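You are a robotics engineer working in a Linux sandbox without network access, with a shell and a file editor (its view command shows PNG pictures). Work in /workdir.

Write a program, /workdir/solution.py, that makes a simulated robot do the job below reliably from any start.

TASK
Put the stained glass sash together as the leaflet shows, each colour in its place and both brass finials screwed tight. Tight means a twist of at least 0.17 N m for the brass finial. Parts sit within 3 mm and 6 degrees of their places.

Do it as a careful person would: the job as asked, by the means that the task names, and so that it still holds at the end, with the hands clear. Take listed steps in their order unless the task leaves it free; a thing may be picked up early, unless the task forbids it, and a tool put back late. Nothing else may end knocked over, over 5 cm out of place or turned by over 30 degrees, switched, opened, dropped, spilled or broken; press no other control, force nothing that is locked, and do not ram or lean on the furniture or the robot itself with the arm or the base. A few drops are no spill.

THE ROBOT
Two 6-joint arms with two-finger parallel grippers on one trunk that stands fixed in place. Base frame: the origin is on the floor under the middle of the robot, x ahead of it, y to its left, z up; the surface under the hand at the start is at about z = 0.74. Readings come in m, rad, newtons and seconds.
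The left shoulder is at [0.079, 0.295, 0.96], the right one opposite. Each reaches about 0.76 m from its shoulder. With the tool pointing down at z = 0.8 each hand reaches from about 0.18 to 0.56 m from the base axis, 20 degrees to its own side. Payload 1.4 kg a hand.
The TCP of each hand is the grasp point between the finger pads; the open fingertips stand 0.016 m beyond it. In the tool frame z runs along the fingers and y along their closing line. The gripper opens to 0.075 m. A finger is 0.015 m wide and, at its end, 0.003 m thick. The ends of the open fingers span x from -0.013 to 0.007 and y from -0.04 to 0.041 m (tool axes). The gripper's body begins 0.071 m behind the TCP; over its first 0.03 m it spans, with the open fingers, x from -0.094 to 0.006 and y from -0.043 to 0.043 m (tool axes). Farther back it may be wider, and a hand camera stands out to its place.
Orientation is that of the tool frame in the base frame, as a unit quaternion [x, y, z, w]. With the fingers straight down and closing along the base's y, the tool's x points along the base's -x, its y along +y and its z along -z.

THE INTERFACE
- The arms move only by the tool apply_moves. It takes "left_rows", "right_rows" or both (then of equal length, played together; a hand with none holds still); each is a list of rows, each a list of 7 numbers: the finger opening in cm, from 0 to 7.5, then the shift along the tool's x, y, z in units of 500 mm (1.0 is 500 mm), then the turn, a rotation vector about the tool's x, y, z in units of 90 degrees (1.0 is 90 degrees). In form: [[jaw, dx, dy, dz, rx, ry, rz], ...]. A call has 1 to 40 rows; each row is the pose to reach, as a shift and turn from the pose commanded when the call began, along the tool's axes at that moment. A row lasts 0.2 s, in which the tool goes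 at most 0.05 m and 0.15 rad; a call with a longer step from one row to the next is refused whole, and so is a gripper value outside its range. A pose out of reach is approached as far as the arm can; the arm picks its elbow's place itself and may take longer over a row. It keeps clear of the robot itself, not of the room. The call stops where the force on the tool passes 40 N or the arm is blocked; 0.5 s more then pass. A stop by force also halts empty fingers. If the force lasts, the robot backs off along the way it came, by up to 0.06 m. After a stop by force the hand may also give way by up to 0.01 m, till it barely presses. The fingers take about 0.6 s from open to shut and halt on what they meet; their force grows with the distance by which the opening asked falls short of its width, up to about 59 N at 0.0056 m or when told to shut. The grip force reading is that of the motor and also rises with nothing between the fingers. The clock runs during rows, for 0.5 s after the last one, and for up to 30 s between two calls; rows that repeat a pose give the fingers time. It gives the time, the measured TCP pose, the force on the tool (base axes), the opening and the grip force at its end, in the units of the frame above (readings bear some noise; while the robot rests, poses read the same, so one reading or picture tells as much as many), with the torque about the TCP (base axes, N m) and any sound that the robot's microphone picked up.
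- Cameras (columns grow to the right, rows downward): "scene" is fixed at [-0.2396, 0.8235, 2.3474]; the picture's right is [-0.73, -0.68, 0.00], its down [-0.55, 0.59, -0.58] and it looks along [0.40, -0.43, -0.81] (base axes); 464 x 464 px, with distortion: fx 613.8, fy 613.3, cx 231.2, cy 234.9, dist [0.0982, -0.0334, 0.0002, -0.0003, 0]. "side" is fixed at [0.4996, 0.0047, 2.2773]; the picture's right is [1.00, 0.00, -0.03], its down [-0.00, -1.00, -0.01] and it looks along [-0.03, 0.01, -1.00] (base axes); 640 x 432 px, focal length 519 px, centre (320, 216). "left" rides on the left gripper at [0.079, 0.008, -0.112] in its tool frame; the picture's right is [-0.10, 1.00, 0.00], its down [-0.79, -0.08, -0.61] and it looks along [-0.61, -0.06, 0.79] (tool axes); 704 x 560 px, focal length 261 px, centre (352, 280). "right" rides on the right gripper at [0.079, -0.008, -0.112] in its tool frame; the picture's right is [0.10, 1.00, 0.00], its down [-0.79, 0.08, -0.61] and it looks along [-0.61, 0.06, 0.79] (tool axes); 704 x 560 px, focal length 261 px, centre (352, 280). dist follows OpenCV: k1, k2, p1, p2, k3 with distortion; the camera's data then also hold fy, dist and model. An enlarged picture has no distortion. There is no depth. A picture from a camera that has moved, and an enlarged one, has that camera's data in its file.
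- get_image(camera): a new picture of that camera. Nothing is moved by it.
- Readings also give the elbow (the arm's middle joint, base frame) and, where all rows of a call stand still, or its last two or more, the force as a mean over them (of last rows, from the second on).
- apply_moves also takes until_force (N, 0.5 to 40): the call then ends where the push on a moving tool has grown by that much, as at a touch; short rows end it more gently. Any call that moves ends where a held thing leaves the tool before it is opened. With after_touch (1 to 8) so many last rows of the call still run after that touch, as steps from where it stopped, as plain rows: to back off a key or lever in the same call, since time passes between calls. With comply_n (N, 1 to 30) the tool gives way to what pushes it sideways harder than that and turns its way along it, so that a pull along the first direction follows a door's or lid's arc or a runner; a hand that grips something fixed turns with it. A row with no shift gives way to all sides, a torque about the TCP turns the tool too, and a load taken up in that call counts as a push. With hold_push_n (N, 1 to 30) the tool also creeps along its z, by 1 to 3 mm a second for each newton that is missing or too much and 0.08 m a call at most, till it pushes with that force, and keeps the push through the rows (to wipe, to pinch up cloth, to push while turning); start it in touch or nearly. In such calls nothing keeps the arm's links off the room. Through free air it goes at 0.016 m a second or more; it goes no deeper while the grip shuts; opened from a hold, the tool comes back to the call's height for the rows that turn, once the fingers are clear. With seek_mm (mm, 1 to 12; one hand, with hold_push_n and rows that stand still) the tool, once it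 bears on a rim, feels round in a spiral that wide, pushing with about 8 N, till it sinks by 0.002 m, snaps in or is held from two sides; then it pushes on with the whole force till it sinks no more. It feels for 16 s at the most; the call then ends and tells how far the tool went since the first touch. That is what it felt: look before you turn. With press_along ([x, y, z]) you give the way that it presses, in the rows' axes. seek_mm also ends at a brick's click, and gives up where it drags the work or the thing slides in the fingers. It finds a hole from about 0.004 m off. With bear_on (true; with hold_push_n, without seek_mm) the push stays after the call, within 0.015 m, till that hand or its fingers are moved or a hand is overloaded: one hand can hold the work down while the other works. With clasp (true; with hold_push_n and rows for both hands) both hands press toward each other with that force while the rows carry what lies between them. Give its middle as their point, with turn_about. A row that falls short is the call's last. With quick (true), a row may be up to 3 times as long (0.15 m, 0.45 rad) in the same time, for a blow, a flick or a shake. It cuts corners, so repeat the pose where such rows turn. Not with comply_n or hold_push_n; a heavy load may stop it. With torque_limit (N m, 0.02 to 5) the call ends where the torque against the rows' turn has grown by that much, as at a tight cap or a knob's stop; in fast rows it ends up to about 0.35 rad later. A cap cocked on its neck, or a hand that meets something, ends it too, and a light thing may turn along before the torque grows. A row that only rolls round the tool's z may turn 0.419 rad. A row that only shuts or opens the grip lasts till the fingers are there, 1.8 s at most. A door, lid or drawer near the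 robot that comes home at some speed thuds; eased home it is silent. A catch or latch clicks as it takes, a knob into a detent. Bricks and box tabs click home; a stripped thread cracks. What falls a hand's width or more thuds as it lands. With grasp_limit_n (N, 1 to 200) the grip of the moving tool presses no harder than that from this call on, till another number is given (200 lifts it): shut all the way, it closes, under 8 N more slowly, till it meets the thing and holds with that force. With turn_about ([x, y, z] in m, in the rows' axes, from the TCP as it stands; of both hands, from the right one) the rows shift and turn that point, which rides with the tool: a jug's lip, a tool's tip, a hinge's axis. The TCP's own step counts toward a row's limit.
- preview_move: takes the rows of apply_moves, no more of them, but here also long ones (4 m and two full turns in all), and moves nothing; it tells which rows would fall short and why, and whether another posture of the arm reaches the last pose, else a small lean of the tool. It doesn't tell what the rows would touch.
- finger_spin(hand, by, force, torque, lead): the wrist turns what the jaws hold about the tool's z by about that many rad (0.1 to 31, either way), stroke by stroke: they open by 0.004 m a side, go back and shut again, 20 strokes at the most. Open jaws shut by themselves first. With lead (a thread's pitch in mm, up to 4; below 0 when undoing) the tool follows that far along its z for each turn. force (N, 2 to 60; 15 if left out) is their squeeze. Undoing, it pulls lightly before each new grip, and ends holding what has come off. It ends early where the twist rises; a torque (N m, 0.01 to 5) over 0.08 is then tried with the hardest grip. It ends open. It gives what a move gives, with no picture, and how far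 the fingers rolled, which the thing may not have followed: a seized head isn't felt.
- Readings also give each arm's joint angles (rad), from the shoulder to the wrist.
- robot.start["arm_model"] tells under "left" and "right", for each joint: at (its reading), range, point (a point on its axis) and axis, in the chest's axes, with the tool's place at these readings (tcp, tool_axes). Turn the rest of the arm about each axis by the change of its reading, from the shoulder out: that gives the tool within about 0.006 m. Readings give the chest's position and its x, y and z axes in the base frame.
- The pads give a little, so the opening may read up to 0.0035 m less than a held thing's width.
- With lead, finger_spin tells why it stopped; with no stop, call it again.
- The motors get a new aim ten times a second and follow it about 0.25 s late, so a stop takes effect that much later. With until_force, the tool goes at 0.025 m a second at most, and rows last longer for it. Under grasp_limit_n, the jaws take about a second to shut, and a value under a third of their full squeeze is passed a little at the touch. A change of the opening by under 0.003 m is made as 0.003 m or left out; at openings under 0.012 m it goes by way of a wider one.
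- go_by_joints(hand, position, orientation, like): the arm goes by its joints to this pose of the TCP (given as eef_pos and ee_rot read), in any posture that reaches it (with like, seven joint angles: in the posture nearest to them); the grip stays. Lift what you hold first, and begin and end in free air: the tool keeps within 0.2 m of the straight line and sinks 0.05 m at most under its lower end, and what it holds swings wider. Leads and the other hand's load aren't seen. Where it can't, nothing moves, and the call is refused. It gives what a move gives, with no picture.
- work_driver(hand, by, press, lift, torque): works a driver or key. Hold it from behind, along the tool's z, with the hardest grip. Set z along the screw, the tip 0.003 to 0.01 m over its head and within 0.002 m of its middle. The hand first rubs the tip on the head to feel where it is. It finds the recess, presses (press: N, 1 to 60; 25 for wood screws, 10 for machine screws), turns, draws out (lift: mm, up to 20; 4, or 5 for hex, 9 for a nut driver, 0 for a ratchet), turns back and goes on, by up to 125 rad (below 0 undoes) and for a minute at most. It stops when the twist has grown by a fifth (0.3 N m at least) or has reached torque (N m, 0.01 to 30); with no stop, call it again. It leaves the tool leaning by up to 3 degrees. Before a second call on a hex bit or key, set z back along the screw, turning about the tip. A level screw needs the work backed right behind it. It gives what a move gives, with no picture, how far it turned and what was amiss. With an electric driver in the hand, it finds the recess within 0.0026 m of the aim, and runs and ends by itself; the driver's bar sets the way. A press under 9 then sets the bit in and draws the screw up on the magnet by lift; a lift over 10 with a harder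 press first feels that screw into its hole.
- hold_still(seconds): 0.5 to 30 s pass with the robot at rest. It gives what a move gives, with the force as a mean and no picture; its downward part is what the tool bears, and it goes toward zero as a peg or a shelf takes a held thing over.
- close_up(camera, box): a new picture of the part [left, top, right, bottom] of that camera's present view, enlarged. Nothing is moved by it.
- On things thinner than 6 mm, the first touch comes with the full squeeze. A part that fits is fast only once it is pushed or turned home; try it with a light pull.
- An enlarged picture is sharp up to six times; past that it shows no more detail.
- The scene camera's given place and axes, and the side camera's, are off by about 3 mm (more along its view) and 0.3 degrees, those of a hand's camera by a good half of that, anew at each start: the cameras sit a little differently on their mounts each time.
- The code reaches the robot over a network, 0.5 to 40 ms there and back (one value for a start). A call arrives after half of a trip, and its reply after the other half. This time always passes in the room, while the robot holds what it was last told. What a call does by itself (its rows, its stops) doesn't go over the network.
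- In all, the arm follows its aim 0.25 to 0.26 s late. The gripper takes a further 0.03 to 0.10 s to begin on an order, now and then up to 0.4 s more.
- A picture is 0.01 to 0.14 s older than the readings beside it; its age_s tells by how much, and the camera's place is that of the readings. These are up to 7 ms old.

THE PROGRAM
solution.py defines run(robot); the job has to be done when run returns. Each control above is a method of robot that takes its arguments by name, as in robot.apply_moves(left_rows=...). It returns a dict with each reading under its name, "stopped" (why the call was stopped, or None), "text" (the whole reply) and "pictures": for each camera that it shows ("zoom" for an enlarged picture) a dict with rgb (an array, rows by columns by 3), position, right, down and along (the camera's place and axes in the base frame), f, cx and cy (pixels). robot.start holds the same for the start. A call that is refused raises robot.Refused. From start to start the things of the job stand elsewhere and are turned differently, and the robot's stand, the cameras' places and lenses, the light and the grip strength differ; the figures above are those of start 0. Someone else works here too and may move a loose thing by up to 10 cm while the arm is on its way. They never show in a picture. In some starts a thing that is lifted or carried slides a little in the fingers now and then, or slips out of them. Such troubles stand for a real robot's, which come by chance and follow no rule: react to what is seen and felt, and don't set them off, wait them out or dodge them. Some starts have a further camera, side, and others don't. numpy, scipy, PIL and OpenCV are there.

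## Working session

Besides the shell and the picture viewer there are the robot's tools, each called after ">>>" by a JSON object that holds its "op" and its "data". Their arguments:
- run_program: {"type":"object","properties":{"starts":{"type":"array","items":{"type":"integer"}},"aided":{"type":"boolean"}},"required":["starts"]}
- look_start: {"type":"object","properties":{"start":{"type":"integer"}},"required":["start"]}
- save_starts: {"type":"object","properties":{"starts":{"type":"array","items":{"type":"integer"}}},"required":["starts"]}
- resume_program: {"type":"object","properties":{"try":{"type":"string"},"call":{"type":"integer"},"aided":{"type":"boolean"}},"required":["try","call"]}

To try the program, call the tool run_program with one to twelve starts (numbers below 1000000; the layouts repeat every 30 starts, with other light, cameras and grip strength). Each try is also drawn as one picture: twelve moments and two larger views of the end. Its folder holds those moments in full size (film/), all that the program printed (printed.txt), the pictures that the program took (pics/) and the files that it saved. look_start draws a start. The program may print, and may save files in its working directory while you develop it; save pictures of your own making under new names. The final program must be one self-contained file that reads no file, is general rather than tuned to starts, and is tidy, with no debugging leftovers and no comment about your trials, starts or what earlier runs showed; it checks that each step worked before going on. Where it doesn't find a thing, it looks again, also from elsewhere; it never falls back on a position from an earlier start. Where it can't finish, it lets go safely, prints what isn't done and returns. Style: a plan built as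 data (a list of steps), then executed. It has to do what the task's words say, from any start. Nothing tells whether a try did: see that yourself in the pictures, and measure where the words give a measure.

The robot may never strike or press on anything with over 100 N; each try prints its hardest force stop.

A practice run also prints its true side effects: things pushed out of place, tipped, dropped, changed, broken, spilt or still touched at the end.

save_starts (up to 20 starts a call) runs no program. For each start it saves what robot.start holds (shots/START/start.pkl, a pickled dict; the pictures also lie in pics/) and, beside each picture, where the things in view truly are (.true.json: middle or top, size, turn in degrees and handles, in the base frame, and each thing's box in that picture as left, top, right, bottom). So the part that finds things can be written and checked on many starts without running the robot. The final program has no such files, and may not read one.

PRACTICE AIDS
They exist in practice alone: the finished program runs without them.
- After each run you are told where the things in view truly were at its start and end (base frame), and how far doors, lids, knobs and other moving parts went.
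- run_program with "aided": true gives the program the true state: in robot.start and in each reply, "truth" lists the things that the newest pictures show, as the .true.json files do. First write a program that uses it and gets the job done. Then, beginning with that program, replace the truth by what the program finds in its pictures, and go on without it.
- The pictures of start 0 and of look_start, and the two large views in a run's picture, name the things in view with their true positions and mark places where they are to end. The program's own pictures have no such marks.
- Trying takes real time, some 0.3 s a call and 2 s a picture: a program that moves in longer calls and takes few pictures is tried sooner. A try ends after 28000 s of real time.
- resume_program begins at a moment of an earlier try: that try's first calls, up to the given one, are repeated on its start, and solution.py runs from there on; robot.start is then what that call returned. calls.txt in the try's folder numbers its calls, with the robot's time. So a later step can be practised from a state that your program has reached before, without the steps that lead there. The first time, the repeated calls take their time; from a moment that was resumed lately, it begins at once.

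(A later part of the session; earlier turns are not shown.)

```bash
cd /workdir && cat src/i_plan.py
```

```text
# ---------------------------------------------------------------------------------------------------------------------
# The steps of the leaflet. A part's seat lies at x along the frame and z above the table; 'entry' is the height over
# the seat at which it first meets the frame, and 'fall' how far over the seat it may be let go, where the wedge-shaped
# fingers can't follow it down between the uprights. All in mm.

Step = namedtuple("Step", "kind x z entry fall")
STEPS = [
    *[Step("upright", x, 9, 17, 0) for x in (-MORTISE_X, MORTISE_X)],
    *[Step(colour + " pane", x, 26, 137, 48) for colour, x in (("blue", BAY_X), ("red", 0), ("blue", -BAY_X))],
    *[Step("cross bar", x, 86.7, 76.3, 30) for x in (-BAY_X, 0, BAY_X)],
    *[Step(colour + " pane", x, 97.4, 65.6, 0) for colour, x in (("yellow", BAY_X), ("green", 0), ("yellow", -BAY_X))],
    Step("head rail", 0, STILE_TOP, 32, 0),
    *[Step("finial", x, STILE_TOP + 20, 12, 0) for x in (-STUD_X, STUD_X)],
]
FLIPS = turn(Z, [0, np.pi])


def seat_of(step, height=0.0):
    return shift([step.x * MM, 0, step.z * MM + height])


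# ---------------------------------------------------------------------------------------------------------------------
# Planning, on tables of poses: which hand takes a part and how, and what has to be moved first to bring it in reach.

Carry = namedtuple("Carry", "body arm grasp goal cost")
Placed = namedtuple("Placed", "shape name")
LEVEL_LOADS = ("frame", "rack")


def slides(body, grasp):
    """Whether a load is slid over the table, as the grasp couldn't hold it level."""
    return body.kind in LEVEL_LOADS and grasp.widths < 0.025


def lift_of(body):
    return 0.024 if isinstance(body.carrier, Body) else 0.008


def moved(standing, body, T):
    """The poses after a body has been put at T, along with what it carries."""
    change = T @ inverse(standing[body])
    riders = [b for b, P in standing.items() if b is body or isinstance(b, Body) and b.rides_on(body)
              and np.allclose(inverse(standing[body]) @ P, inverse(body.pose()) @ b.pose(), atol=0.01)]
    return {**standing, **{b: change @ standing[b] for b in riders}}


def without(standing, body):
    return {b: T for b, T in standing.items() if not (isinstance(b, Body) and b.rides_on(body))}


def built_before(step):
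    """The frame and the parts that are in it when a step begins, in the frame's axes."""
    return {Placed(SHAPES["frame"], None): np.eye(4), **{Placed(SHAPES[s.kind], s): seat_of(s) for s in STEPS[:STEPS.index(step)]}}


def lowest_heights(step, grasps, opening):
    """For each grasp (in the seat's axes), how near to the seat the hand can bring the part; infinite if not near enough."""
    heights = np.r_[np.arange(0, step.fall + 1, 2), np.linspace(step.fall + 8, step.entry + 20, 3)] * MM
    built, hand = built_before(step), hand_balls(opening)
    free = np.ones(len(grasps), bool)
    lowest = np.full(len(grasps), np.inf)
    for height in heights[::-1]:
        free[free] = gaps(apply(seat_of(step, height) @ grasps[free], hand[:, :3]), hand[:, 3], built) > 1.5 * MM
        lowest[free & (height <= step.fall * MM)] = height
    return lowest


class Planner:
    def __init__(self, scene):
        self.scene, self.frame, self.falls = scene, scene.all("frame")[0], {}
        self.random = np.random.default_rng(0)

    def seat_costs(self, arm, step, site):
        """The cost of each grasp of the part, either way round, for setting it into the frame at that site."""
        grasps = GRASPS[step.kind]
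        poses = FLIPS[:, None] @ grasps.poses
        if step not in self.falls:
            self.falls[step] = lowest_heights(step, poses.reshape(-1, 4, 4), grasps.widths.max() + 4 * MM).reshape(2, -1)
        costs = np.where(grasps.rough, np.inf, grasps.costs + 80 * self.falls[step])
        able = np.isfinite(costs)
        heights = np.array([self.falls[step][able], np.full(able.sum(), (step.entry + 22) * MM)])
        q = arm.solve(site @ shift(heights[..., None] * Z) @ seat_of(step) @ poses[able], margin=1.3)
        costs[able] += posture_costs(q).max(axis=0)
        return costs + {"head rail": 15 * np.abs(grasps.points[:, 0]), "upright": 8 * grasps.points[:, 2]}.get(step.kind, 0)

    def fitting(self, step, part, standing, arms=None):
        """The best way to take a part and set it into the frame, or None."""
        if is_lying(standing[part]) and part.kind == "finial":
            return None
        best = None
        for arm in arms or self.scene.arms:
            costs = self.seat_costs(arm, step, standing[self.frame])
            able = np.flatnonzero(np.isfinite(costs).any(axis=0))
            if len(able):
                costs = costs[:, able] + reach_costs(arm, standing[part], chosen(GRASPS[part.kind], able), standing, lift_of(part))
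                flip, k = np.unravel_index(costs.argmin(), costs.shape)
                if costs[flip, k] < (best.cost if best else np.inf):
                    best = Carry(part, arm, chosen(GRASPS[part.kind], able[k]), FLIPS[flip], costs[flip, k])
        return best

    def level_path(self, arm, body, grasp, standing, goal):
        """Poses along which a heavy body can be carried level to the goal, or None."""
        start, others = standing[body], without(standing, body)
        load, step = load_points(self.scene, body), as_twist(inverse(start) @ goal)
        for height, lead in itertools.product((0.001,) if slides(body, grasp) else (0.008, 0.045, 0.07, 0.1), (1, 2, 0.5)):
            share = np.linspace(0, 1, 25)
            poses = shift(height * Z) @ start @ shift(np.outer(share, step[:3])) @ turn(Z, share ** lead * step[5])
            q = arm.solve(poses @ grasp.poses)
            if np.isnan(q).any() or np.abs(np.diff(q, axis=0)).max() > 0.5:
                continue
            room = np.minimum(gaps(apply(poses, load), 0, others), hand_gaps(arm, q, grasp.widths, others))
            if np.all(room > np.minimum(0.014, np.minimum(room[0] + 0.05 * share, room[-1] + 0.05 * share[::-1]) - 2 * MM)):
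                return poses
        return None

    def carrying(self, body, standing, goals, worth, tries=60, enough=3):
        """The best way to carry a body to one of the goals; worth(goal) gives the further cost of leaving it there."""
        grasps, takes = grasps_of(body, standing[body]), []
        for arm in self.scene.arms:
            costs = grasps.costs + reach_costs(arm, standing[body], grasps, standing, lift_of(body))
            if is_lying(standing[body]) and not is_lying(goals[0]):
                costs[grasps.rough] = np.inf
            able = np.argsort(costs)[:min(40, np.isfinite(costs).sum())]
            if len(able):
                reach = np.isfinite(posture_costs(arm.solve(goals[:, None] @ grasps.poses[able[::1 + len(able) // 8]]))).any(axis=1)
                takes.append((arm, chosen(grasps, able), costs[able], reach))
        found = []
        for k in np.flatnonzero(np.any([reach for *_, reach in takes] or [[False]], axis=0))[:tries]:
            after = moved(standing, body, goals[k])
            ways = []
            for arm, able, costs, reach in takes:
                if reach[k]:
                    total = costs + reach_costs(arm, goals[k], able, after, 0.02)
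                    ways += [Carry(body, arm, chosen(able, j), goals[k], total[j]) for j in np.flatnonzero(np.isfinite(total))]
            ways = sorted(ways, key=lambda way: way.cost)[:10]
            further = worth(goals[k]) if ways else np.inf
            way = np.isfinite(further) and next((way for way in ways if body.kind not in LEVEL_LOADS or
                                                 self.level_path(way.arm, body, way.grasp, standing, way.goal) is not None), None)
            if way:
                found.append(way._replace(cost=way.cost + further))
                if len(found) >= enough:
                    break
        return min(found, key=lambda way: way.cost, default=None)

    def free_places(self, body, rests, worlds, margin):
        """Poses on the table that keep a margin from everything in each of these worlds; the handier ones first."""
        spots = grid(np.arange(0.24, 0.62, 0.02), np.arange(-0.56, 0.57, 0.02), [TABLE_Z])
        goals = shift(spots) @ turn(Z, self.random.uniform(0, 2 * np.pi, (4, len(spots))))
        goals = goals.reshape(-1, 4, 4) @ rests[self.random.integers(len(rests), size=4 * len(spots))]
        points = apply(goals, body.shape.skin[::1 + len(body.shape.skin) // 30])
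        goals[:, 2, 3] += TABLE_Z - points[..., 2].min(axis=1)
        points[..., 2] = TABLE_Z + 4 * MM
        room = np.min([gaps(points, 0.02, without(world, body)) + 0.02 for world in worlds], axis=0)
        reach = np.min([np.abs(np.linalg.norm(goals[:, :2, 3] - arm_base(hand)[:2], axis=1) - 0.37) for hand in SIDE], axis=0)
        costs = 4 * reach - 20 * room + np.abs(goals[:, 1, 3]) + self.random.uniform(0, 0.4, len(goals))
        usable = np.flatnonzero((room > margin) & (self.scene.inside_table(points).min(axis=1) > 0.03))
        return goals[usable[np.argsort(costs[usable])]]

    def fitting_cost(self, step, part, standing):
        way = self.fitting(step, part, standing)
        return way.cost if way else np.inf

    def errand(self, step, part, now, later, reserved):
        """A move, to be made now, that brings a part nearer to being fitted when the table looks as it will later."""
        if isinstance(part.carrier, Body):
            return self.rack_errand(step, part, now, later, reserved) if part.carrier.kind == "rack" else None

        def attempt(rests, worth, tries=60):
            goals = self.free_places(part, rests, [now, later, reserved], 0.022)
            return len(goals) and self.carrying(part, now, goals, worth, tries)

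        def fit_from(goal):
            return self.fitting_cost(step, part, {**later, part: at_rest(part.kind, goal)})

        def handy(goal):
            grasps = grasps_of(part, goal)
            grasps = chosen(grasps, ~grasps.rough & (grasps.poses[:, 2, 2] < -0.4))
            return min(reach_costs(arm, goal, grasps, {**later, part: goal}, 0.02).min() + 10 * abs(goal[1, 3] - later[self.frame][1, 3])
                       for arm in self.scene.arms)

        if part.kind != "finial":
            return attempt(np.eye(4)[None], fit_from) or attempt(np.eye(4)[None], handy)
        if not is_lying(now[part]):
            return attempt(np.eye(4)[None], fit_from)
        return attempt(turn(Y, np.array([0, 10, 20]) * DEG), fit_from, 150) or attempt(FINIAL_LYING[None], handy)

    def rack_errand(self, step, pane, now, later, reserved):
        rack = pane.carrier
        nearer, aside, yaw = grid(np.arange(-0.02, 0.17, 0.01), np.arange(-0.06, 0.061, 0.015), (-0.25, 0, 0.25)).T
        order = np.argsort(np.hypot(nearer, 1.3 * aside) + 0.05 * np.abs(yaw))
        goals = (shift(np.column_stack([-nearer, aside, 0 * yaw])) @ now[rack] @ turn(Z, yaw))[order]
        points = apply(goals, rack.shape.skin[::4])
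        room = np.min([gaps(points, 0, without(world, rack)) for world in (now, later)], axis=0)
        goals = goals[(room > 0.012) & (self.scene.inside_table(points).min(axis=1) > 0.02)]
        seats = {arm: np.isfinite(self.seat_costs(arm, step, later[self.frame])).any(axis=0) for arm in self.scene.arms}
        grasps = pane.relative() @ GRASPS[pane.kind].poses
        goals = goals[np.any([(posture_costs(arm.solve(shift(0.024 * Z) @ goals[:, None] @ grasps[able][::3])) < 0.8).any(axis=1)
                              for arm, able in seats.items() if able.any()] or [np.zeros(len(goals), bool)], axis=0)]
        return len(goals) and self.carrying(rack, now, goals, lambda goal: self.fitting_cost(step, pane, moved(later, rack, goal)), enough=1)

    def jobs(self, steps, standing):
        """Gives each step its part: of a kind, the farther left a part stands, the farther left its seat."""
        parts = {}
        for kind in {step.kind for step in steps}:
            loose = sorted((body for body in self.scene.all(kind) if body.carrier is not self.frame), key=lambda b: standing[b][1, 3])
            parts.update(zip(sorted((step for step in steps if step.kind == kind), key=lambda step: step.x), loose))
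        return [(step, parts[step]) for step in steps]

    def preparation(self, site, jobs, now, reserved):
        """The moves that clear the site, bring the parts in reach and the frame to the site, and the steps left in doubt."""
        moves, framed = [], np.allclose(now[self.frame][:3], site[:3], atol=0.012)
        outline = {Placed(self.frame.shape, "site"): site}
        errands = {part: 0 for _, part in jobs}
        while True:
            later, doubtful, move, blocked = {**now, self.frame: site}, 0, None, False
            for step, part in jobs:
                in_the_way = not framed and gaps(apply(now[part], part.shape.skin)[None], 0, outline)[0] < 0.012
                if in_the_way or not self.fitting(step, part, later):
                    move = errands[part] < 3 and self.errand(step, part, now, later, reserved)
                    if move:
                        errands[part] += 1
                        break
                    doubtful, blocked = doubtful + 1, blocked or in_the_way
                later[part] = site @ seat_of(step)
            if not move and not framed:
                move = not blocked and self.carrying(self.frame, now, site @ FLIPS, lambda goal: 0)
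                if not move:
                    return moves, len(jobs)
                framed = True
            if not move:
                return moves, doubtful
            moves.append(move)
            now = moved(now, move.body, site if move.body is self.frame else at_rest(move.body.kind, move.goal))

    def sites(self, standing):
        """Places for the frame from which every seat is in reach, the most promising first."""
        x, y, yaw = grid(np.arange(0.33, 0.455, 0.01), np.arange(-0.1, 0.101, 0.0125), np.arange(70, 111, 10) * DEG).T
        sites = shift(np.column_stack([x, y, 0 * x + TABLE_Z])) @ turn(Z, yaw)
        points = apply(sites, self.frame.shape.skin[self.frame.shape.skin[:, 2] < 0.01][::2])
        costs = 12 * np.abs(x - 0.37) + 6 * np.abs(y) + 1.5 * np.abs(yaw - np.pi / 2)
        costs[self.scene.inside_table(points).min(axis=1) < 0.02] = np.inf
        for body, T in without(standing, self.frame).items():
            if body.carrier is None:
                room = gaps(points, 0.02, {body: T}) + 0.02
                costs += np.where(room < 0.012, np.inf, 30 * (0.05 - room)) if body.kind in FIXTURES else 0.4 * (room < 0.012) + 0.3 * (room < 0.035)
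        tried = np.zeros((0, 3))
        for k in np.argsort(costs)[:np.isfinite(costs).sum()]:
            if np.all(np.linalg.norm((tried - [x[k], y[k], yaw[k]]) * [1, 1, 0.12], axis=1) > 0.024):
                tried = np.vstack([tried, [x[k], y[k], yaw[k]]])
                if all(min(self.seat_costs(arm, step, sites[k]).min() for arm in self.scene.arms) < np.inf for step in STEPS[::-1]):
                    yield sites[k]


FIXTURES = ("rack", "block", "leaflet")
```

```bash
cd /workdir && cat src/k_work.py dev/ex9.py dev/ex6.py dev/trace.py dev/devlib.py dev/build.sh
```

```text
# ---------------------------------------------------------------------------------------------------------------------
# Handling: taking a part, setting it down, and setting it into the frame.

PECKS = np.array([[0, 0], [0, 0], [0.7, 0], [-0.7, 0], [0, 0.6], [0, -0.6], [1.4, 0], [-1.4, 0]]) * MM


def squared(body, local, grasp):
    """The pose that a body takes in the hand when the fingers press it square and into their middle."""
    across = local[1, :3]
    if body.kind == "finial" and abs(across[2]) < 0.8:
        across = unit(across * [1, 1, 0])
    else:
        across = np.sign(across) * (np.abs(across) == np.abs(across).max())
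    point, axis = apply(local, [grasp.points])[0], np.cross(local[:3, :3] @ across, Y)
    return shift(point * [1, 0, 1]) @ turn(unit(axis), np.arcsin(np.linalg.norm(axis))) @ shift(-point) @ local


def backed_off(tool, length):
    return shift(length * way_out(tool)) @ tool


class Worker(Surveyor):
    def settle(self, arm, target, point=FINGERTIP, within=0.7 * MM, yaw_weight=0.04):
        """Steers till a point of the tool is over its place."""
        for _ in range(4):
            miss, twist = arm.miss(target, point), as_twist(target @ inverse(arm.pose()))[3:]
            if np.linalg.norm(miss * [1, 1, 0.25]) < within and np.linalg.norm(twist * [0.04, 0.04, yaw_weight]) < within:
                break
            arm.steer(target, point, yaw_weight)

    def take(self, way):
        arm, body, grasp = way.arm, way.body, way.grasp
        planned = corners(body)
        if min(hand_gaps(arm, arm.q[None], opening, self.scene.poses())[0] for opening in (0, grasp.openings)) < 8 * MM:
            self.travel(arm, REST)
        arm.jaw = arm.width = grasp.openings
        self.travel(arm, arm.solve(backed_off(body.pose() @ grasp.poses, 0.045)))
        for length in (0.016, 0):
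            self.locate([body], [arm], [apply(body.pose(), grasp.points + grid(*[span(min(0.12, 2 * body.shape.radius))] * 3))])
            if np.abs(corners(body) - planned).max() > 8 * MM:
                raise Trouble(f"the {body} has been moved")
            arm.glide(backed_off(body.pose() @ grasp.poses, length))
        self.settle(arm, body.pose() @ grasp.poses, within=1.2 * MM)
        arm.grip(0, 12 if body.kind == "rack" else 200)
        if not -5 * MM < arm.width - grasp.widths < 3 * MM + 8 * MM * grasp.rough or arm.width < 0.3 * MM:
            arm.grip(grasp.openings)
            self.withdraw(arm, way_out(arm.pose()))
            raise Trouble(f"the fingers didn't close on the {body}")
        local = inverse(arm.pose()) @ body.pose()
        body.put(arm, local if slides(body, grasp) else squared(body, local, grasp), doubt(0.3, 0.3))
        unsettle(body, 4 if grasp.rough else 1.5)
        if not slides(body, grasp):
            arm.burden = [(5, LINKS[5] + apply(body.relative(), [body.shape.centre])[0], MASSES[body.kind.split()[-1]])]

    def let_go(self, arm, opening):
        arm.burden = []
        arm.follow([arm.q], 0.01, learn=False)
        arm.grip(opening)

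    def carry(self, way):
        """Takes a body and sets it down on the table."""
        arm, body, grasp = way.arm, way.body, way.grasp
        level = body.kind in LEVEL_LOADS
        path = self.planner.level_path(arm, body, grasp, self.scene.poses(), way.goal) if level else None
        if level and path is None:
            raise Trouble(f"there is no free way for the {body}")
        self.take(way)
        tool = way.goal @ (grasp.poses if level or grasp.rough else inverse(body.relative()))
        if level:
            arm.glide(path[0] @ grasp.poses, 0.006, learn=False)
            arm.follow(arm.solve(path @ grasp.poses, margin=0.2), 0.008, learn=False)
        else:
            arm.glide(shift(0.012 * Z) @ arm.pose())
            self.travel(arm, arm.solve(shift(0.02 * Z) @ tool, margin=0.5))
            if not grasp.rough:
                self.locate([body], [arm])
                tool = way.goal @ inverse(body.relative())
        arm.glide(shift(-1.5 * MM * Z) @ tool, 0.006, learn=False)
        arm.steer(shift(-1.5 * MM * Z) @ tool, FINGERTIP, learn=False)
        T = at_rest(body.kind, body.pose())
        self.let_go(arm, grasp.openings)
        body.put(None, T, table_doubt(T, 2, 2))
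        self.withdraw(arm, way_out(arm.pose()))
        self.locate([body], [arm], leeways=(1, 6))

    def align(self, fitting, eyes, height):
        """Brings the part over its entry, by eye."""
        arm = fitting.arm
        for _ in range(3):
            self.settle(arm, fitting.tool(height), fitting.foot(), 0.6 * MM, fitting.lever)
            foreseen = fitting.tool(height)
            self.locate([fitting.part, self.frame], eyes, fitting.spots(), leeways=(0.5,))
            if np.linalg.norm(apply(inverse(foreseen) @ fitting.tool(height), [fitting.foot()]) - fitting.foot()) < 1.2 * MM:
                break

    def enter(self, fitting, aside, pushes):
        """Lowers the part through its entry in short steps; pushes where it sticks. Tells whether it got in."""
        arm, foot, stalls = fitting.arm, fitting.foot(), 0
        self.settle(arm, fitting.tool(fitting.entry + 3 * MM, aside), foot, 0.4 * MM, fitting.lever)
        while fitting.height() > fitting.entry - 8 * MM:
            before = fitting.height()
            if stalls < 2:
                arm.steer(fitting.tool(before - (3.5 + 2 * stalls) * MM, aside), foot, fitting.lever, learn=False)
            elif stalls < 4 and (pushes or before < fitting.entry - 2 * MM):
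                arm.press(-(3 * stalls - 2) * Z, foot)
            else:
                return False
            stalls = 0 if before - fitting.height() > (1 if stalls < 2 else 2.5) * MM else stalls + 1
        return True

    def lower(self, fitting):
        """Lowers the part as far as the hand can follow it. Tells whether it got deep enough to be let go."""
        arm, end = fitting.arm, fitting.release()
        for _ in range(6):
            before = fitting.height()
            if before < end + 1.5 * MM:
                break
            arm.glide(fitting.tool(max(end, before - 0.04)), 0.007, learn=False)
            if before - fitting.height() < 1 * MM:
                arm.press(-6 * Z, fitting.foot())
                if before - fitting.height() < 2 * MM:
                    break
        return fitting.height() < max(end + 4 * MM, 0.6 * fitting.entry)

    def install(self, step, way):
        """Takes a part and sets it into the frame."""
        arm, part = way.arm, way.body
        lift = lift_of(part)
        self.take(way)
        arm.glide(shift(lift * Z) @ arm.pose(), 0.008, learn=False)
        fitting = Fitting(step, arm, part, self.frame, way.goal)
        self.travel(arm, arm.solve(fitting.tool(fitting.entry + 0.022), margin=0.5))
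        busy = arm.solve(np.array([fitting.tool(fitting.entry), fitting.tool(fitting.release())]), margin=0)
        eyes = [arm] + self.watch(arm.other, np.vstack(fitting.spots()), busy, arm.pose()[:3, 1])
        self.locate([part, self.frame], eyes, [corners(part, self.frame)])
        if step.kind == "finial":
            return self.screw(fitting, eyes)
        self.align(fitting, eyes, fitting.entry + (15 if step.entry > 60 else 7) * MM)
        for attempt, aside in enumerate(PECKS):
            if self.enter(fitting, aside, attempt > 1) and self.lower(fitting):
                break
            arm.glide(fitting.tool(fitting.entry + 5 * MM), 0.005, learn=False)
            self.locate([part, self.frame], eyes, fitting.spots(), leeways=(1, 4))
        else:
            raise Trouble(f"the {part} doesn't go in")
        self.let_go(arm, way.grasp.widths + 12 * MM)
        part.put(self.frame, seat_of(step) @ way.goal, doubt([0.5, 0.5, 2], 0.7))
        self.withdraw(arm, Z)
        self.locate([part], eyes, leeways=(1.5,))
        if np.linalg.norm(part.relative()[:3, 3] - seat_of(step)[:3, 3]) > 2.5 * MM:
            raise Trouble(f"the {part} doesn't sit in its place")
        part.put(self.frame, seat_of(step) @ way.goal, doubt([0.3, 0.3, 0.1], 0.3))


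class Fitting:
    """A part in a hand on its way into its seat."""

    def __init__(self, step, arm, part, frame, flip):
        self.step, self.arm, self.part, self.frame, self.flip = step, arm, part, frame, flip
        self.entry, self.lever = step.entry * MM, max(0.03, part.shape.box[:, 0].max())

    def seat(self, height=0.0):
        return self.frame.pose() @ seat_of(self.step, height) @ self.flip

    def tool(self, height, aside=(0, 0)):
        return self.seat(height) @ shift([*aside, 0]) @ inverse(self.part.relative())

    def foot(self):
        return self.part.relative()[:3, 3]

    def height(self):
        return (inverse(self.seat()) @ self.part.pose())[2, 3]

    def release(self):
        grasp = self.flip @ inverse(self.part.relative())
        return min(lowest_heights(self.step, grasp[None], self.arm.width + 3 * MM)[0], self.step.fall * MM)

    def spots(self):
        """The places to look at closely, each as the corners of a box."""
        length = self.part.shape.box[:, 0].max()
        boxes = [span(0.02, x * MM) for x in (-STUD_X, STUD_X)] if self.step.kind == "head rail" else [(-length, length)]
        return [apply(self.seat(self.entry), grid(xs, span(0.02), (-0.005, 0.02))) for xs in boxes]
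RESUME='/workdir/runs/018_start7/state_0225.pkl'; SAVE_OVERLAYS=True; UPTO=13
def tru(self):
    t=ROBOT[0].last.get('truth') or []; t=t.get('things',t) if isinstance(t,dict) else t
    return [(x['name'][:6],x['centre'],x['yaw'],x.get('tilt')) for x in t if x['name'] in('brass finial','sash frame') and x['centre'][2]>.8]
def wrench(arm): return 'F',np.round(arm.reply[arm.hand+'_wrist_force'],1),'T',np.round(arm.reply[arm.hand+'_wrist_torque'],2),'lag',((arm.aim-arm.q)*1000).round(0)
def stroke_turns(arm,seat):
    angles=np.arange(360,-360,-5)*DEG; G=GRASPS['finial'].poses[0]
    q=arm.solve(seat@shift(np.array([0*Z,.034*Z]))[:,None]@turn(Z,angles)@G); ok=np.isfinite(posture_costs(q)).all(axis=0)
    runs=[r[ok[r]] for r in np.split(np.arange(len(ok)),np.flatnonzero(np.diff(ok))+1)]; r=max(runs,key=len); cut=max(0,len(r)-41)//2
    return angles[r[cut:len(r)-cut]]
def install_finial(self,step,way):
    arm,part=way.arm,way.body; G=GRASPS['finial'].poses[0]
    self.take(way); arm.glide(shift(.012*Z)@arm.pose(),0.008,learn=False)
    angles=stroke_turns(arm,self.frame.pose()@seat_of(step)); log('range',angles[[0,-1]]/DEG)
    part.put(arm,part.relative()@way.grasp.poses@inverse(G),doubt([1,1,1],1))
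    fitting=Fitting(step,arm,part,self.frame,turn(Z,angles[0])); turns=turn(Z,angles-angles[0])
    self.travel(arm,arm.solve(fitting.tool(fitting.entry+0.018),margin=0.5))
    busy=arm.solve(fitting.seat()@turns[::6]@G,margin=0)
    eyes=[arm]+self.watch(arm.other,np.vstack(fitting.spots()),busy,arm.pose()[:3,0])
    self.locate([part,self.frame],eyes,[corners(part,self.frame)])
    self.align(fitting,eyes,fitting.entry+5*MM); self.enter(fitting,(0,0),False)
    self.locate([part,self.frame],eyes,fitting.spots(),leeways=(1,)); log('seat',in_seat(fitting),tru(self))
    hold=inverse(part.relative()); h=fitting.height(); arm.burden=[]; limit=.25; stops=0
    for i in range(14):
        path=arm.solve(fitting.seat(h-1*MM)@turns@hold,margin=.2); q0=arm.q[5]
        try: arm.follow(path,0.04 if not stops else .015,learn=False,torque_limit=limit)
        except Trouble: stops+=1; limit+=.15
        log('stroke',i,'rolled %.2f'%(arm.q[5]-q0),*wrench(arm),'tool',tw(inverse(fitting.seat())@arm.pose())[:3])
        arm.grip(.036); k=np.abs(path[:,5]-arm.q[5]).argmin()
        part.put(self.frame,seat_of(step,h),doubt([.3,.3,2],1))
        if k>1: arm.follow(path[:k][::-1],0.09,quick=True)
        try: self.locate([part,self.frame],eyes,fitting.spots(),leeways=(1,4))
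        except Lost: pass
        h=fitting.height(); hold=G; log('seat',tw(inverse(seat_of(step))@part.relative()),tru(self))
        if stops>=4: break
        self.settle(arm,fitting.seat(h)@G,within=1*MM); arm.grip(0,25)
    self.withdraw(arm,Z)
def run(robot):
    ROBOT[0]=robot=Counted(robot)
    W=load(RESUME); robot.n=int(RESUME[-8:-4]); sc=W.scene; P=W.planner; F=W.frame
    try:
        while W.done<UPTO:
            dump(W,'state_%04d.pkl'%robot.n)
            step,part=P.jobs(STEPS[W.done:],sc.poses())[0]; log('STEP',step)
            install_finial(W,step,P.fitting(step,part,sc.poses()))
            W.done+=1
        dump(W,'state_%04d.pkl'%robot.n)
    except Exception as e:
        log(traceback.format_exc()); print(repr(e))
    log(STATS,'cpu',time.process_time())
START=7; RESUME='/workdir/runs/012_start7/state_0118.pkl'; SAVE_OVERLAYS=True; UPTO=12
def run(robot):
    ROBOT[0]=robot=Counted(robot)
    if RESUME:
        W=load(RESUME); robot.n=int(RESUME[-8:-4]); sc=W.scene; P=W.planner
    else:
        W=Worker(robot); sc=W.scene; from_truth(sc,[t for f in glob.glob(f'/workdir/shots/{START}/pics/*.true.json') for t in json.load(open(f))['things']])
        P=W.planner=Planner(sc); W.frame=P.frame
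        for a in sc.arms:
            a.resume(); a.follow([REST],.035); fit(sc,[W.picture(a.camera)],sc.bodies); W.watch(a,W.frame.centre()[None],distances=(.35,)); fit(sc,[W.picture(a.camera)],sc.bodies); W.travel(a,REST)
        now=sc.poses()
        for site in itertools.islice(P.sites(now),5):
            moves,bad=P.preparation(site,P.jobs(STEPS,now),now,{})
            if not bad: break
        W.site=site; W.moves=moves; W.done=0
    try:
        while W.moves:
            dump(W,'state_%04d.pkl'%robot.n); W.carry(W.moves.pop(0))
        while W.done<UPTO:
            dump(W,'state_%04d.pkl'%robot.n)
            step,part=P.jobs(STEPS[W.done:],sc.poses())[0]; log('STEP',step)
            W.install(step,P.fitting(step,part,sc.poses())); W.done+=1
        dump(W,'state_%04d.pkl'%robot.n)
    except Exception as e:
        log(traceback.format_exc()); print(repr(e))
    log(STATS,'cpu',time.process_time())
import io,traceback,functools
LOG=open('log.txt','w') if 'Stub' not in globals() else sys.stdout
SAVE_OVERLAYS=False
class Counted:
    def __init__(s,robot,n=0): s.__dict__.update(robot=robot,n=n,start=robot.start,Refused=robot.Refused,t=0,last=None)
    def __getattr__(s,name):
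        f=getattr(s.robot,name)
        def call(**k):
            s.n+=1; w=time.time(); r=f(**k); s.t=r.get('t',s.t); s.last=r; a=STATS.setdefault(name,[0,0,0]); a[0]+=1; a[1]+=round(time.time()-w,2); a[2]+=len(k.get('left_rows') or k.get('right_rows') or [])
            txt=r.get('text','')
            extra=[l for l in txt.split('\n') if not l.startswith(('t:','left_','right_','chest ')) and l.strip() and 'joints allow' not in l] if name not in ('get_image','close_up') else []
            if extra: log('   !',name,' | '.join(extra)[:400])
            return r
        return call
STATS={}; ROBOT=[None]; T0=time.time()
def log(*a): print('[%d %.0fs w%.0f]'%(ROBOT[0].n,ROBOT[0].t,time.time()-T0),*a,file=LOG,flush=True)
class Pk(pickle.Pickler):
    def persistent_id(s,o):
        if o is ROBOT[0]: return 'robot'
        if isinstance(o,np.ndarray) and o.dtype==np.uint8 and o.ndim==3: return ('png',cv2.imencode('.jpg',o,[cv2.IMWRITE_JPEG_QUALITY,97])[1].tobytes())
        if isinstance(o,Shape): return 'shape:'+next(k for k,v in SHAPES.items() if v is o)
        if isinstance(o,type) and globals().get(o.__name__) is o: return 'class:'+o.__name__
class Upk(pickle.Unpickler):
    def persistent_load(s,p): return cv2.imdecode(np.frombuffer(p[1],np.uint8),1) if p[0]=='png' else ROBOT[0] if p=='robot' else SHAPES[p[6:]] if p[:6]=='shape:' else globals()[p[6:]]
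def dump(obj,name):
    try: Pk(open(name,'wb')).dump(obj)
    except Exception as e: log('dump failed',repr(e))
def load(name): return Upk(open(name,'rb')).load()
def wrap(cls,name):
    def deco(f):
        old=getattr(cls,name); setattr(cls,name,lambda s,*a,**k: f(old,s,*a,**k)); return f
    return deco
FITS=[]; _fit=fit
def fit(scene,views,bodies,**k):
    r=_fit(scene,views,bodies,**k); FITS.append((views,r)); return r
def in_seat(fitting): return tw(inverse(fitting.seat())@fitting.part.pose())
@wrap(Hands,'locate')
def _(old,s,bodies,arms,*a,**k):
    FITS.clear(); before=[b.pose() for b in bodies]; rel=[b.relative() for b in bodies]; ok=False
    saved=s.scene.save()
    try: r=old(s,bodies,arms,*a,**k); ok=True; return r
    finally:
        log('  look' if ok else '  LOST',''.join(a.hand[0] for a in arms),'; '.join('%s %s d%s'%(b,'/'.join('%.2f'%r.get(b,-1) for _,r in FITS),tw(inverse(T)@b.relative()).round(1)) for b,T in zip(bodies,rel)))
        if FITS and (SAVE_OVERLAYS or not ok):
            for i,v in enumerate(FITS[0][0]): overlay(s.scene,v,'o%04d_%d.jpg'%(ROBOT[0].n,i))
        if FITS and (SAVE_OVERLAYS or not ok): dump((s.scene,saved,bodies,FITS[0][0]),'loc_%04d.pkl'%ROBOT[0].n)
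@wrap(Worker,'take')
def _(old,s,way):
    log('take',way.body,way.arm,'grasp',tw(way.grasp.poses).round(0),'rough' if way.grasp.rough else '','at',way.body.centre().round(3)*100); old(s,way); log('  width %.1f force %.0f'%(way.arm.width*1000,way.arm.reply[way.arm.hand+'_gripper_force']))
@wrap(Worker,'settle')
def _(old,s,arm,target,point=FINGERTIP,*a,**k):
    n=ROBOT[0].n; m=arm.miss(target,point); old(s,arm,target,point,*a,**k); log('  settle',ROBOT[0].n-n,m*1000,'->',arm.miss(target,point)*1000,tw(target@inverse(arm.pose()))[3:])
def traced(name):
    @wrap(Worker,name)
    def _(old,s,fitting,*a,**k):
        saved={n:getattr(Arm,n) for n in ('steer','press','glide')}; tr=[]
        for n,f in saved.items(): setattr(Arm,n,lambda a_,*b,f=f,n=n,**c: (f(a_,*b,**c),tr.append(('' if n=='steer' else n[0].upper())+'(%.1f %.1f %.1f)'%tuple(in_seat(fitting)[:3])))[0])
        r=None
        try: r=old(s,fitting,*a,**k); return r
        finally:
            for n,f in saved.items(): setattr(Arm,n,f)
            log('  '+name,r,' '.join(tr),in_seat(fitting)[3:].round(1))
traced('enter'); traced('lower')
import pickle,time,json,glob,os,sys
np.set_printoptions(precision=2, suppress=True, linewidth=200)
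def from_truth(scene,things):
    th={(t['name'],tuple(t['centre'])):t for t in things}
    racks=[]
    for t in th.values():
        T=shift([*t['centre'][:2],TABLE_Z])@turn(Z,t['yaw']*DEG)
        k={'sash frame':'frame','cross bar':'cross bar','head rail':'head rail','yellow pane':'rack','brass finial':'finial'}.get(t['name'])
        if k=='finial': T=T@shift([-.016,0,.012])@turn(Y,np.pi/2)
        if k: scene.add(k,None,T,table_doubt(T,1,1 if k!='finial' else 5))
    U=[t for t in th.values() if t['name']=='upright bar']
    T=shift([*np.mean([t['centre'][:2] for t in U],0),TABLE_Z])@turn(Z,U[0]['yaw']*DEG); blk=scene.add('block',None,T,table_doubt(T,1,1))
    for s in (-1,1): scene.add('upright',blk,shift([0,s*.035,.006]),doubt([.5,.5,.2],[.5,.5,1]))
    for t in th.values():
        if t['name'].endswith(' pane'):
            r=min(scene.all('rack'),key=lambda r:np.linalg.norm(r.centre()-t['centre'])); y=apply(inverse(r.pose()),[t['centre']])[0,1]
            scene.add(t['name'],r,shift([0,round(y/.06)*.06,.006]),doubt([1,.4,.2],[1.5,.1,.5]))
def overlay(scene,view,name=None,bodies=None):
    im=np.clip(255*(view.rgb/255)**0.8,0,255).astype(np.uint8).copy()
    for b in bodies or scene.bodies:
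        o=Outline(view,b,scene,True)
        if len(o.rows)<3: continue
        o.probe(FINEST); o.evidence(np.zeros(6))
        for p,w,sg in zip(o.pixels,o.weights,o.signed): cv2.circle(im,(int(p[0]*16),int(p[1]*16)),12,((0,255,0) if sg else (0,255,255)) if w>.25 else (255,0,255),-1,cv2.LINE_AA,4)
    if name: cv2.imwrite(name,im[...,::-1],[cv2.IMWRITE_JPEG_QUALITY,88] if name.endswith('jpg') else [])
    return im
def tw(T): t=as_twist(T); return np.r_[t[:3]/MM,t[3:]/DEG]
#!/bin/sh
# usage: build.sh [extra files]  -> solution.py
cd /workdir; if [ $# -eq 0 ]; then cat src/[a-z]_*.py > solution.py; else cat src/[a-z]_*.py dev/devlib.py "$@" > solution.py; fi; python -m py_compile solution.py
```

```bash
cd /workdir && cat scratch/s3.py scratch/lib4.py dev/ex10.py scratch/p1.py scratch/lg.sh scratch/sub.py dev/mock.py scratch/m1.py; ls runs | tail -30
```

```text
exec(open('/workdir/scratch/lib4.py').read())
V=int(os.environ.get('V',0))
def err(r,kind,T):
    c=apply(T,[SHAPES[kind].centre])[0]; nm={'frame':'sash frame','finial':'brass finial','rack':'yellow pane','upright':'upright bar'}.get(kind,kind)
    C=[np.array(t['centre']) for t in r.things if t['name']==nm]
    if kind=='block': C=[np.mean([t['centre'] for t in r.things if t['name']=='upright bar'],0)]
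    return min([np.linalg.norm((x-c)[:2]) for x in C],default=0)*1000
def yawerr(r,b):
    if b.kind!='finial': return ''
    t=min([t for t in r.things if t['name']=='brass finial'],key=lambda t:np.linalg.norm(b.centre()-t['centre'])); z=b.pose()[:3,2]
    return '<%.0f>'%((np.arctan2(z[1],z[0])/DEG-t['yaw']+180)%360-180)
_fit=fit; LAST=[0]
def fit(*a,**k): LAST[0]=_fit(*a,**k); return LAST[0]
_search=Template.search; SC={}
def search(s,*a,**k):
    f=_search(s,*a,**k); SC.update({T.tobytes():x for x,T in f}); return f
Template.search=search
_prove=Surveyor.prove
def prove(s,t,v,T):
    known=set(s.scene.bodies); g=_prove(s,t,v,T); k=t.parts[0][0]
    print(' %s%s(%.2f e%.0f %s%s)'%('+' if g else '-',k[:2],SC[T.tobytes()],err(r,k,T@t.parts[0][1]),'/'.join('%.0f'%(100*x) for b,x in LAST[0].items() if b not in known),' e%.0f'%err(r,k,g[0].pose()) if g else ''),end='') if V else 0
    return g
Surveyor.prove=prove
for n in list(map(int,sys.argv[1:])) or STARTS:
    r=Replay(n); W=Worker(r); I=iter(range(8)); t=time.time()
    def travel(arm,q):
        i=next(I); r.go(W,i); V and print('\n v%d'%i,end='')
    W.travel=travel
    try: W.survey(); ok='ok'
    except (Trouble,StopIteration) as e: ok='FAIL '+repr(e)
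    print('\n' if V else '',n,ok,'views',8-len(list(I)),'pics',r.pics,'%.0fs'%(time.time()-t),' '.join('%s%.0f'%(b.kind[:2],err(r,b.kind,b.pose()))+yawerr(r,b) for b in W.scene.bodies),[b.pose()[:2,3].round(2) for b in W.scene.all('leaflet')])
    if V>1:
        ims=[]
        for i in (0,1):
            a=r.go(W,i); v,l=W.overview(a); im=overlay(W.scene,v)
            for b in W.scene.all('leaflet'):
                for p in v.project(apply(b.pose(),b.shape.skin))[0]: cv2.circle(im,(int(p[0]),int(p[1])),1,(255,0,0),-1)
            if W.scene.table is not None:
                for p in v.project(SPOTS[abs(W.scene.inside_table(SPOTS))<.004])[0]: cv2.circle(im,(int(p[0]),int(p[1])),1,(255,255,255),-1)
            ims.append(im[:400][::-1,::-1,::-1])
        cv2.imwrite('/tmp/s%d.png'%n,np.hstack(ims))
exec(open('/workdir/scratch/lib2.py').read())
def unpack(r):
    r=dict(r); r['pictures']={k:{**p,'rgb':cv2.imdecode(np.frombuffer(p['rgb'],np.uint8),1)} for k,p in r['pictures'].items()}; return r
class Replay:
    def __init__(s,n):
        d=pickle.load(open(glob.glob(f'/workdir/runs/*_start{n}/survey.pkl')[0],'rb')); s.start=unpack(d['start']); s.views=d['views']; s.pics=0
        s.things=[t for t in things(n%30)]
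    def go(s,W,i):
        s.v=v=s.views[i]; s.mosaic=None
        for a,q,sl in zip(W.arms,v['q'],v['slack']):
            r={a.hand+'_joint angles':np.insert(q,2,0),a.hand+'_eef_pos':chain(a.hand,q)[6,:3,3],a.hand+'_grip_width':.075}; a.read(r); a.slack=sl
        return W.arms[v['hand']=='right']
    def get_image(s,camera): s.pics+=1; return unpack(s.v['whole'])
    def close_up(s,camera,box):
        s.pics+=1; p=unpack(s.v['whole'])['pictures'][camera]
        if s.mosaic is None:
            T=[unpack(t)['pictures']['zoom']['rgb'] for t in s.v['tiles']]; s.mosaic=np.vstack([np.hstack(T[:2]),np.hstack(T[2:])]) if T else cv2.resize(p['rgb'],None,fx=2,fy=2,interpolation=2)
        k=min(2.5,704/(box[2]-box[0])); box=[np.clip((box[0]+box[2])/2-352/k,0,704-704/k),np.clip((box[1]+box[3])/2-280/k,0,560-560/k)]; im=cv2.warpAffine(s.mosaic,np.array([[2/k,0,2*box[0]+1/k-.5],[0,2/k,2*box[1]+1/k-.5]]),(704,560),flags=cv2.INTER_CUBIC|cv2.WARP_INVERSE_MAP)
        return dict(pictures=dict(zoom={**p,'rgb':im,'f':p['f']*k,'cx':(p['cx']-box[0])*k,'cy':(p['cy']-box[1])*k}))
STARTS=[32,33,36,38,39,41,43,46]
POST=np.array([[.1,-.3,1.7,1.5,np.pi/2,0],[.6,0,1.45,1.5,np.pi/2,0],[-.1,.45,1.0,1.5,np.pi/2,-.5],[-.35,.05,1.35,1.5,np.pi/2,-.2]])
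def pack(r):
    r=dict(r); r['pictures']={k:{**p,'rgb':cv2.imencode('.png',p['rgb'])[1].tobytes()} for k,p in r.get('pictures',{}).items() if k in('left','right','zoom')}; return r
def run(robot):
    W=Worker(robot); out=dict(start=pack(robot.start),views=[]); t=time.time()
    for k,q in enumerate(POST):
        for a in W.arms:
            if a.astray: a.resume()
            if k==1 and a.hand=='right': a.other.follow([POST[2]],.042)
            if not (k==2 and a.hand=='left'): a.follow([q],.042)
            tiles=[pack(robot.close_up(camera=a.hand,box=[x,y,x+352,y+280])) for y in (0,280) for x in (0,352)] if k<3 else []
            out['views'].append(dict(k=k,hand=a.hand,q=[b.q for b in W.arms],slack=[b.slack for b in W.arms],whole=pack(robot.get_image(camera=a.hand)),tiles=tiles))
    out['wall']=(t,time.time()); pickle.dump(out,open('survey.pkl','wb'))
exec(open('/workdir/scratch/lib2.py').read())
def xy(T): return '(%.0f,%.0f,%.0f)'%(T[0,3]*100,T[1,3]*100,np.degrees(np.arctan2(T[1,1],T[0,1]))-90)
falls={}
for s in map(int,sys.argv[1:]):
    sc=Scene(Stub(s)); from_truth(sc,things(s)); P=Planner(sc); P.falls=falls; now=sc.poses(); t=time.time()
    for site in itertools.islice(P.sites(now),5):
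        moves,bad=P.preparation(site,P.jobs(STEPS,now),now,{})
        print(s,'site',xy(site),'bad',bad,'%.0fs'%(time.time()-t),' '.join(f"{m.body.kind[:3]}{m.arm.hand[0].upper()}{'~'*int(m.grasp.rough)}{'!'*int(m.body.kind=='frame' and m.grasp.widths<.025)}{'^'*int(m.body.kind=='finial' and not is_lying(m.goal))}" for m in moves),flush=True)
        if not bad: break
if len(sys.argv)==2:
    for st,f in falls.items(): print(st.kind,st.x,np.isfinite(f).sum(),f.min())
#!/bin/sh
# usage: lg.sh run [from] [to]
grep -v -e '^  File' -e '^    [a-zA-Z~^]' -e '^     ' -e 'joints allow a turn.*]$' /workdir/runs/$1*/log.txt | cut -c1-${W:-230} | awk -F'[][ ]' -v a=${2:-0} -v b=${3:-99999} '{n=($2+0>0)?$2+0:n} n>=a && n<=b'
def sub(f,a,b,c=1):
    f='/workdir/'+f; s=open(f).read(); assert a in s,(f,a); open(f,'w').write(s.replace(a,b) if c==0 else s.replace(a,b,c))
class Mock:
    class Refused(Exception): pass
    def __init__(s,n):
        s.start=pickle.load(open(f'/workdir/shots/{n}/start.pkl','rb')); s.start['truth']=things(n)
        s.q={h:np.delete(s.start[h+'_joint angles'],2) for h in SIDE}; s.w={h:.075 for h in SIDE}; s.calls=0; s.rows=0; s.pics=0; s.width_of=lambda h:0.02
    def reply(s,**k):
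        s.calls+=1; r=dict(stopped=None,text='',t=0,**k)
        for h in SIDE:
            r[h+'_joint angles']=np.insert(s.q[h],2,0).tolist(); r[h+'_eef_pos']=chain(h,s.q[h])[6,:3,3].tolist(); r[h+'_grip_width']=s.w[h]
            r[h+'_gripper_force']=0; r[h+'_mean force']=r[h+'_wrist_force']=r[h+'_wrist_torque']=[0,0,0]
        return r
    def apply_moves(s,left_rows=None,right_rows=None,**k):
        for h,rows in (('left',left_rows),('right',right_rows)):
            if rows is None: continue
            assert 1<=len(rows)<=40; T0=chain(h,s.q[h])[6]; P=T0; s.rows+=len(rows)
            for r in rows:
                assert 0<=r[0]<=7.5
                T=T0@as_pose(np.array(r[1:])*np.repeat([.5,np.pi/2],3)); d=as_twist(inverse(P)@T); P=T
                d=d/(3 if k.get("quick") else 1); assert np.linalg.norm(d[:3])<=.05 and (np.linalg.norm(d[3:])<=.15 or np.linalg.norm(d[3:5])<1e-3 and abs(d[5])<.419),d
            s.q[h]=joints_for(h,T); assert not np.isnan(s.q[h]).any(); s.w[h]=r[0]/100 if r[0]>0 else s.width_of(h)
        return s.reply()
    def go_by_joints(s,hand,position,orientation,like): s.q[hand]=joints_for(hand,pose(position,Rotation.from_quat(orientation))); return s.reply()
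    def hold_still(s,seconds): return s.reply()
    def finger_spin(s,**k): r=s.reply(); r['stopped']='tight'; return r
    def get_image(s,camera): s.pics+=1; return s.reply(pictures={camera:s.start['pictures'][camera]})
    def close_up(s,camera,box): s.pics+=1; return s.reply(pictures={'zoom':s.start['pictures'][camera]})
def fit(scene,views,bodies,**k): return {b:.6 for b in bodies}
def overlay(*a,**k): pass
FRICTION*=1e-3
exec(open('/workdir/scratch/lib2.py').read()); os.makedirs('/tmp/mock',exist_ok=True); os.chdir('/tmp/mock')
for f in ['/workdir/dev/mock.py','/workdir/dev/trace.py',sys.argv[1]]: exec(compile(open(f).read(),f,'exec'))
def dump(*a): pass
m=Mock(int(sys.argv[2])); START=int(sys.argv[2])
@wrap(Worker,'take')
def _(old,s,way): m.width_of=lambda h: float(way.grasp.widths); old(s,way)
t=time.time(); run(m); print(m.calls,m.rows,m.pics,time.time()-t)
003_start1
004_start0
005_start0
006_start0
007_start15
007_start20
008_start4
009_start0
010_start0
011_start7
012_start7
013_start7
014_start7
015_start7
016_start7
017_start7
018_start7
019_start7
020_start31
020_start32
020_start33
020_start35
020_start36
020_start38
020_start39
020_start41
020_start43
020_start46
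```

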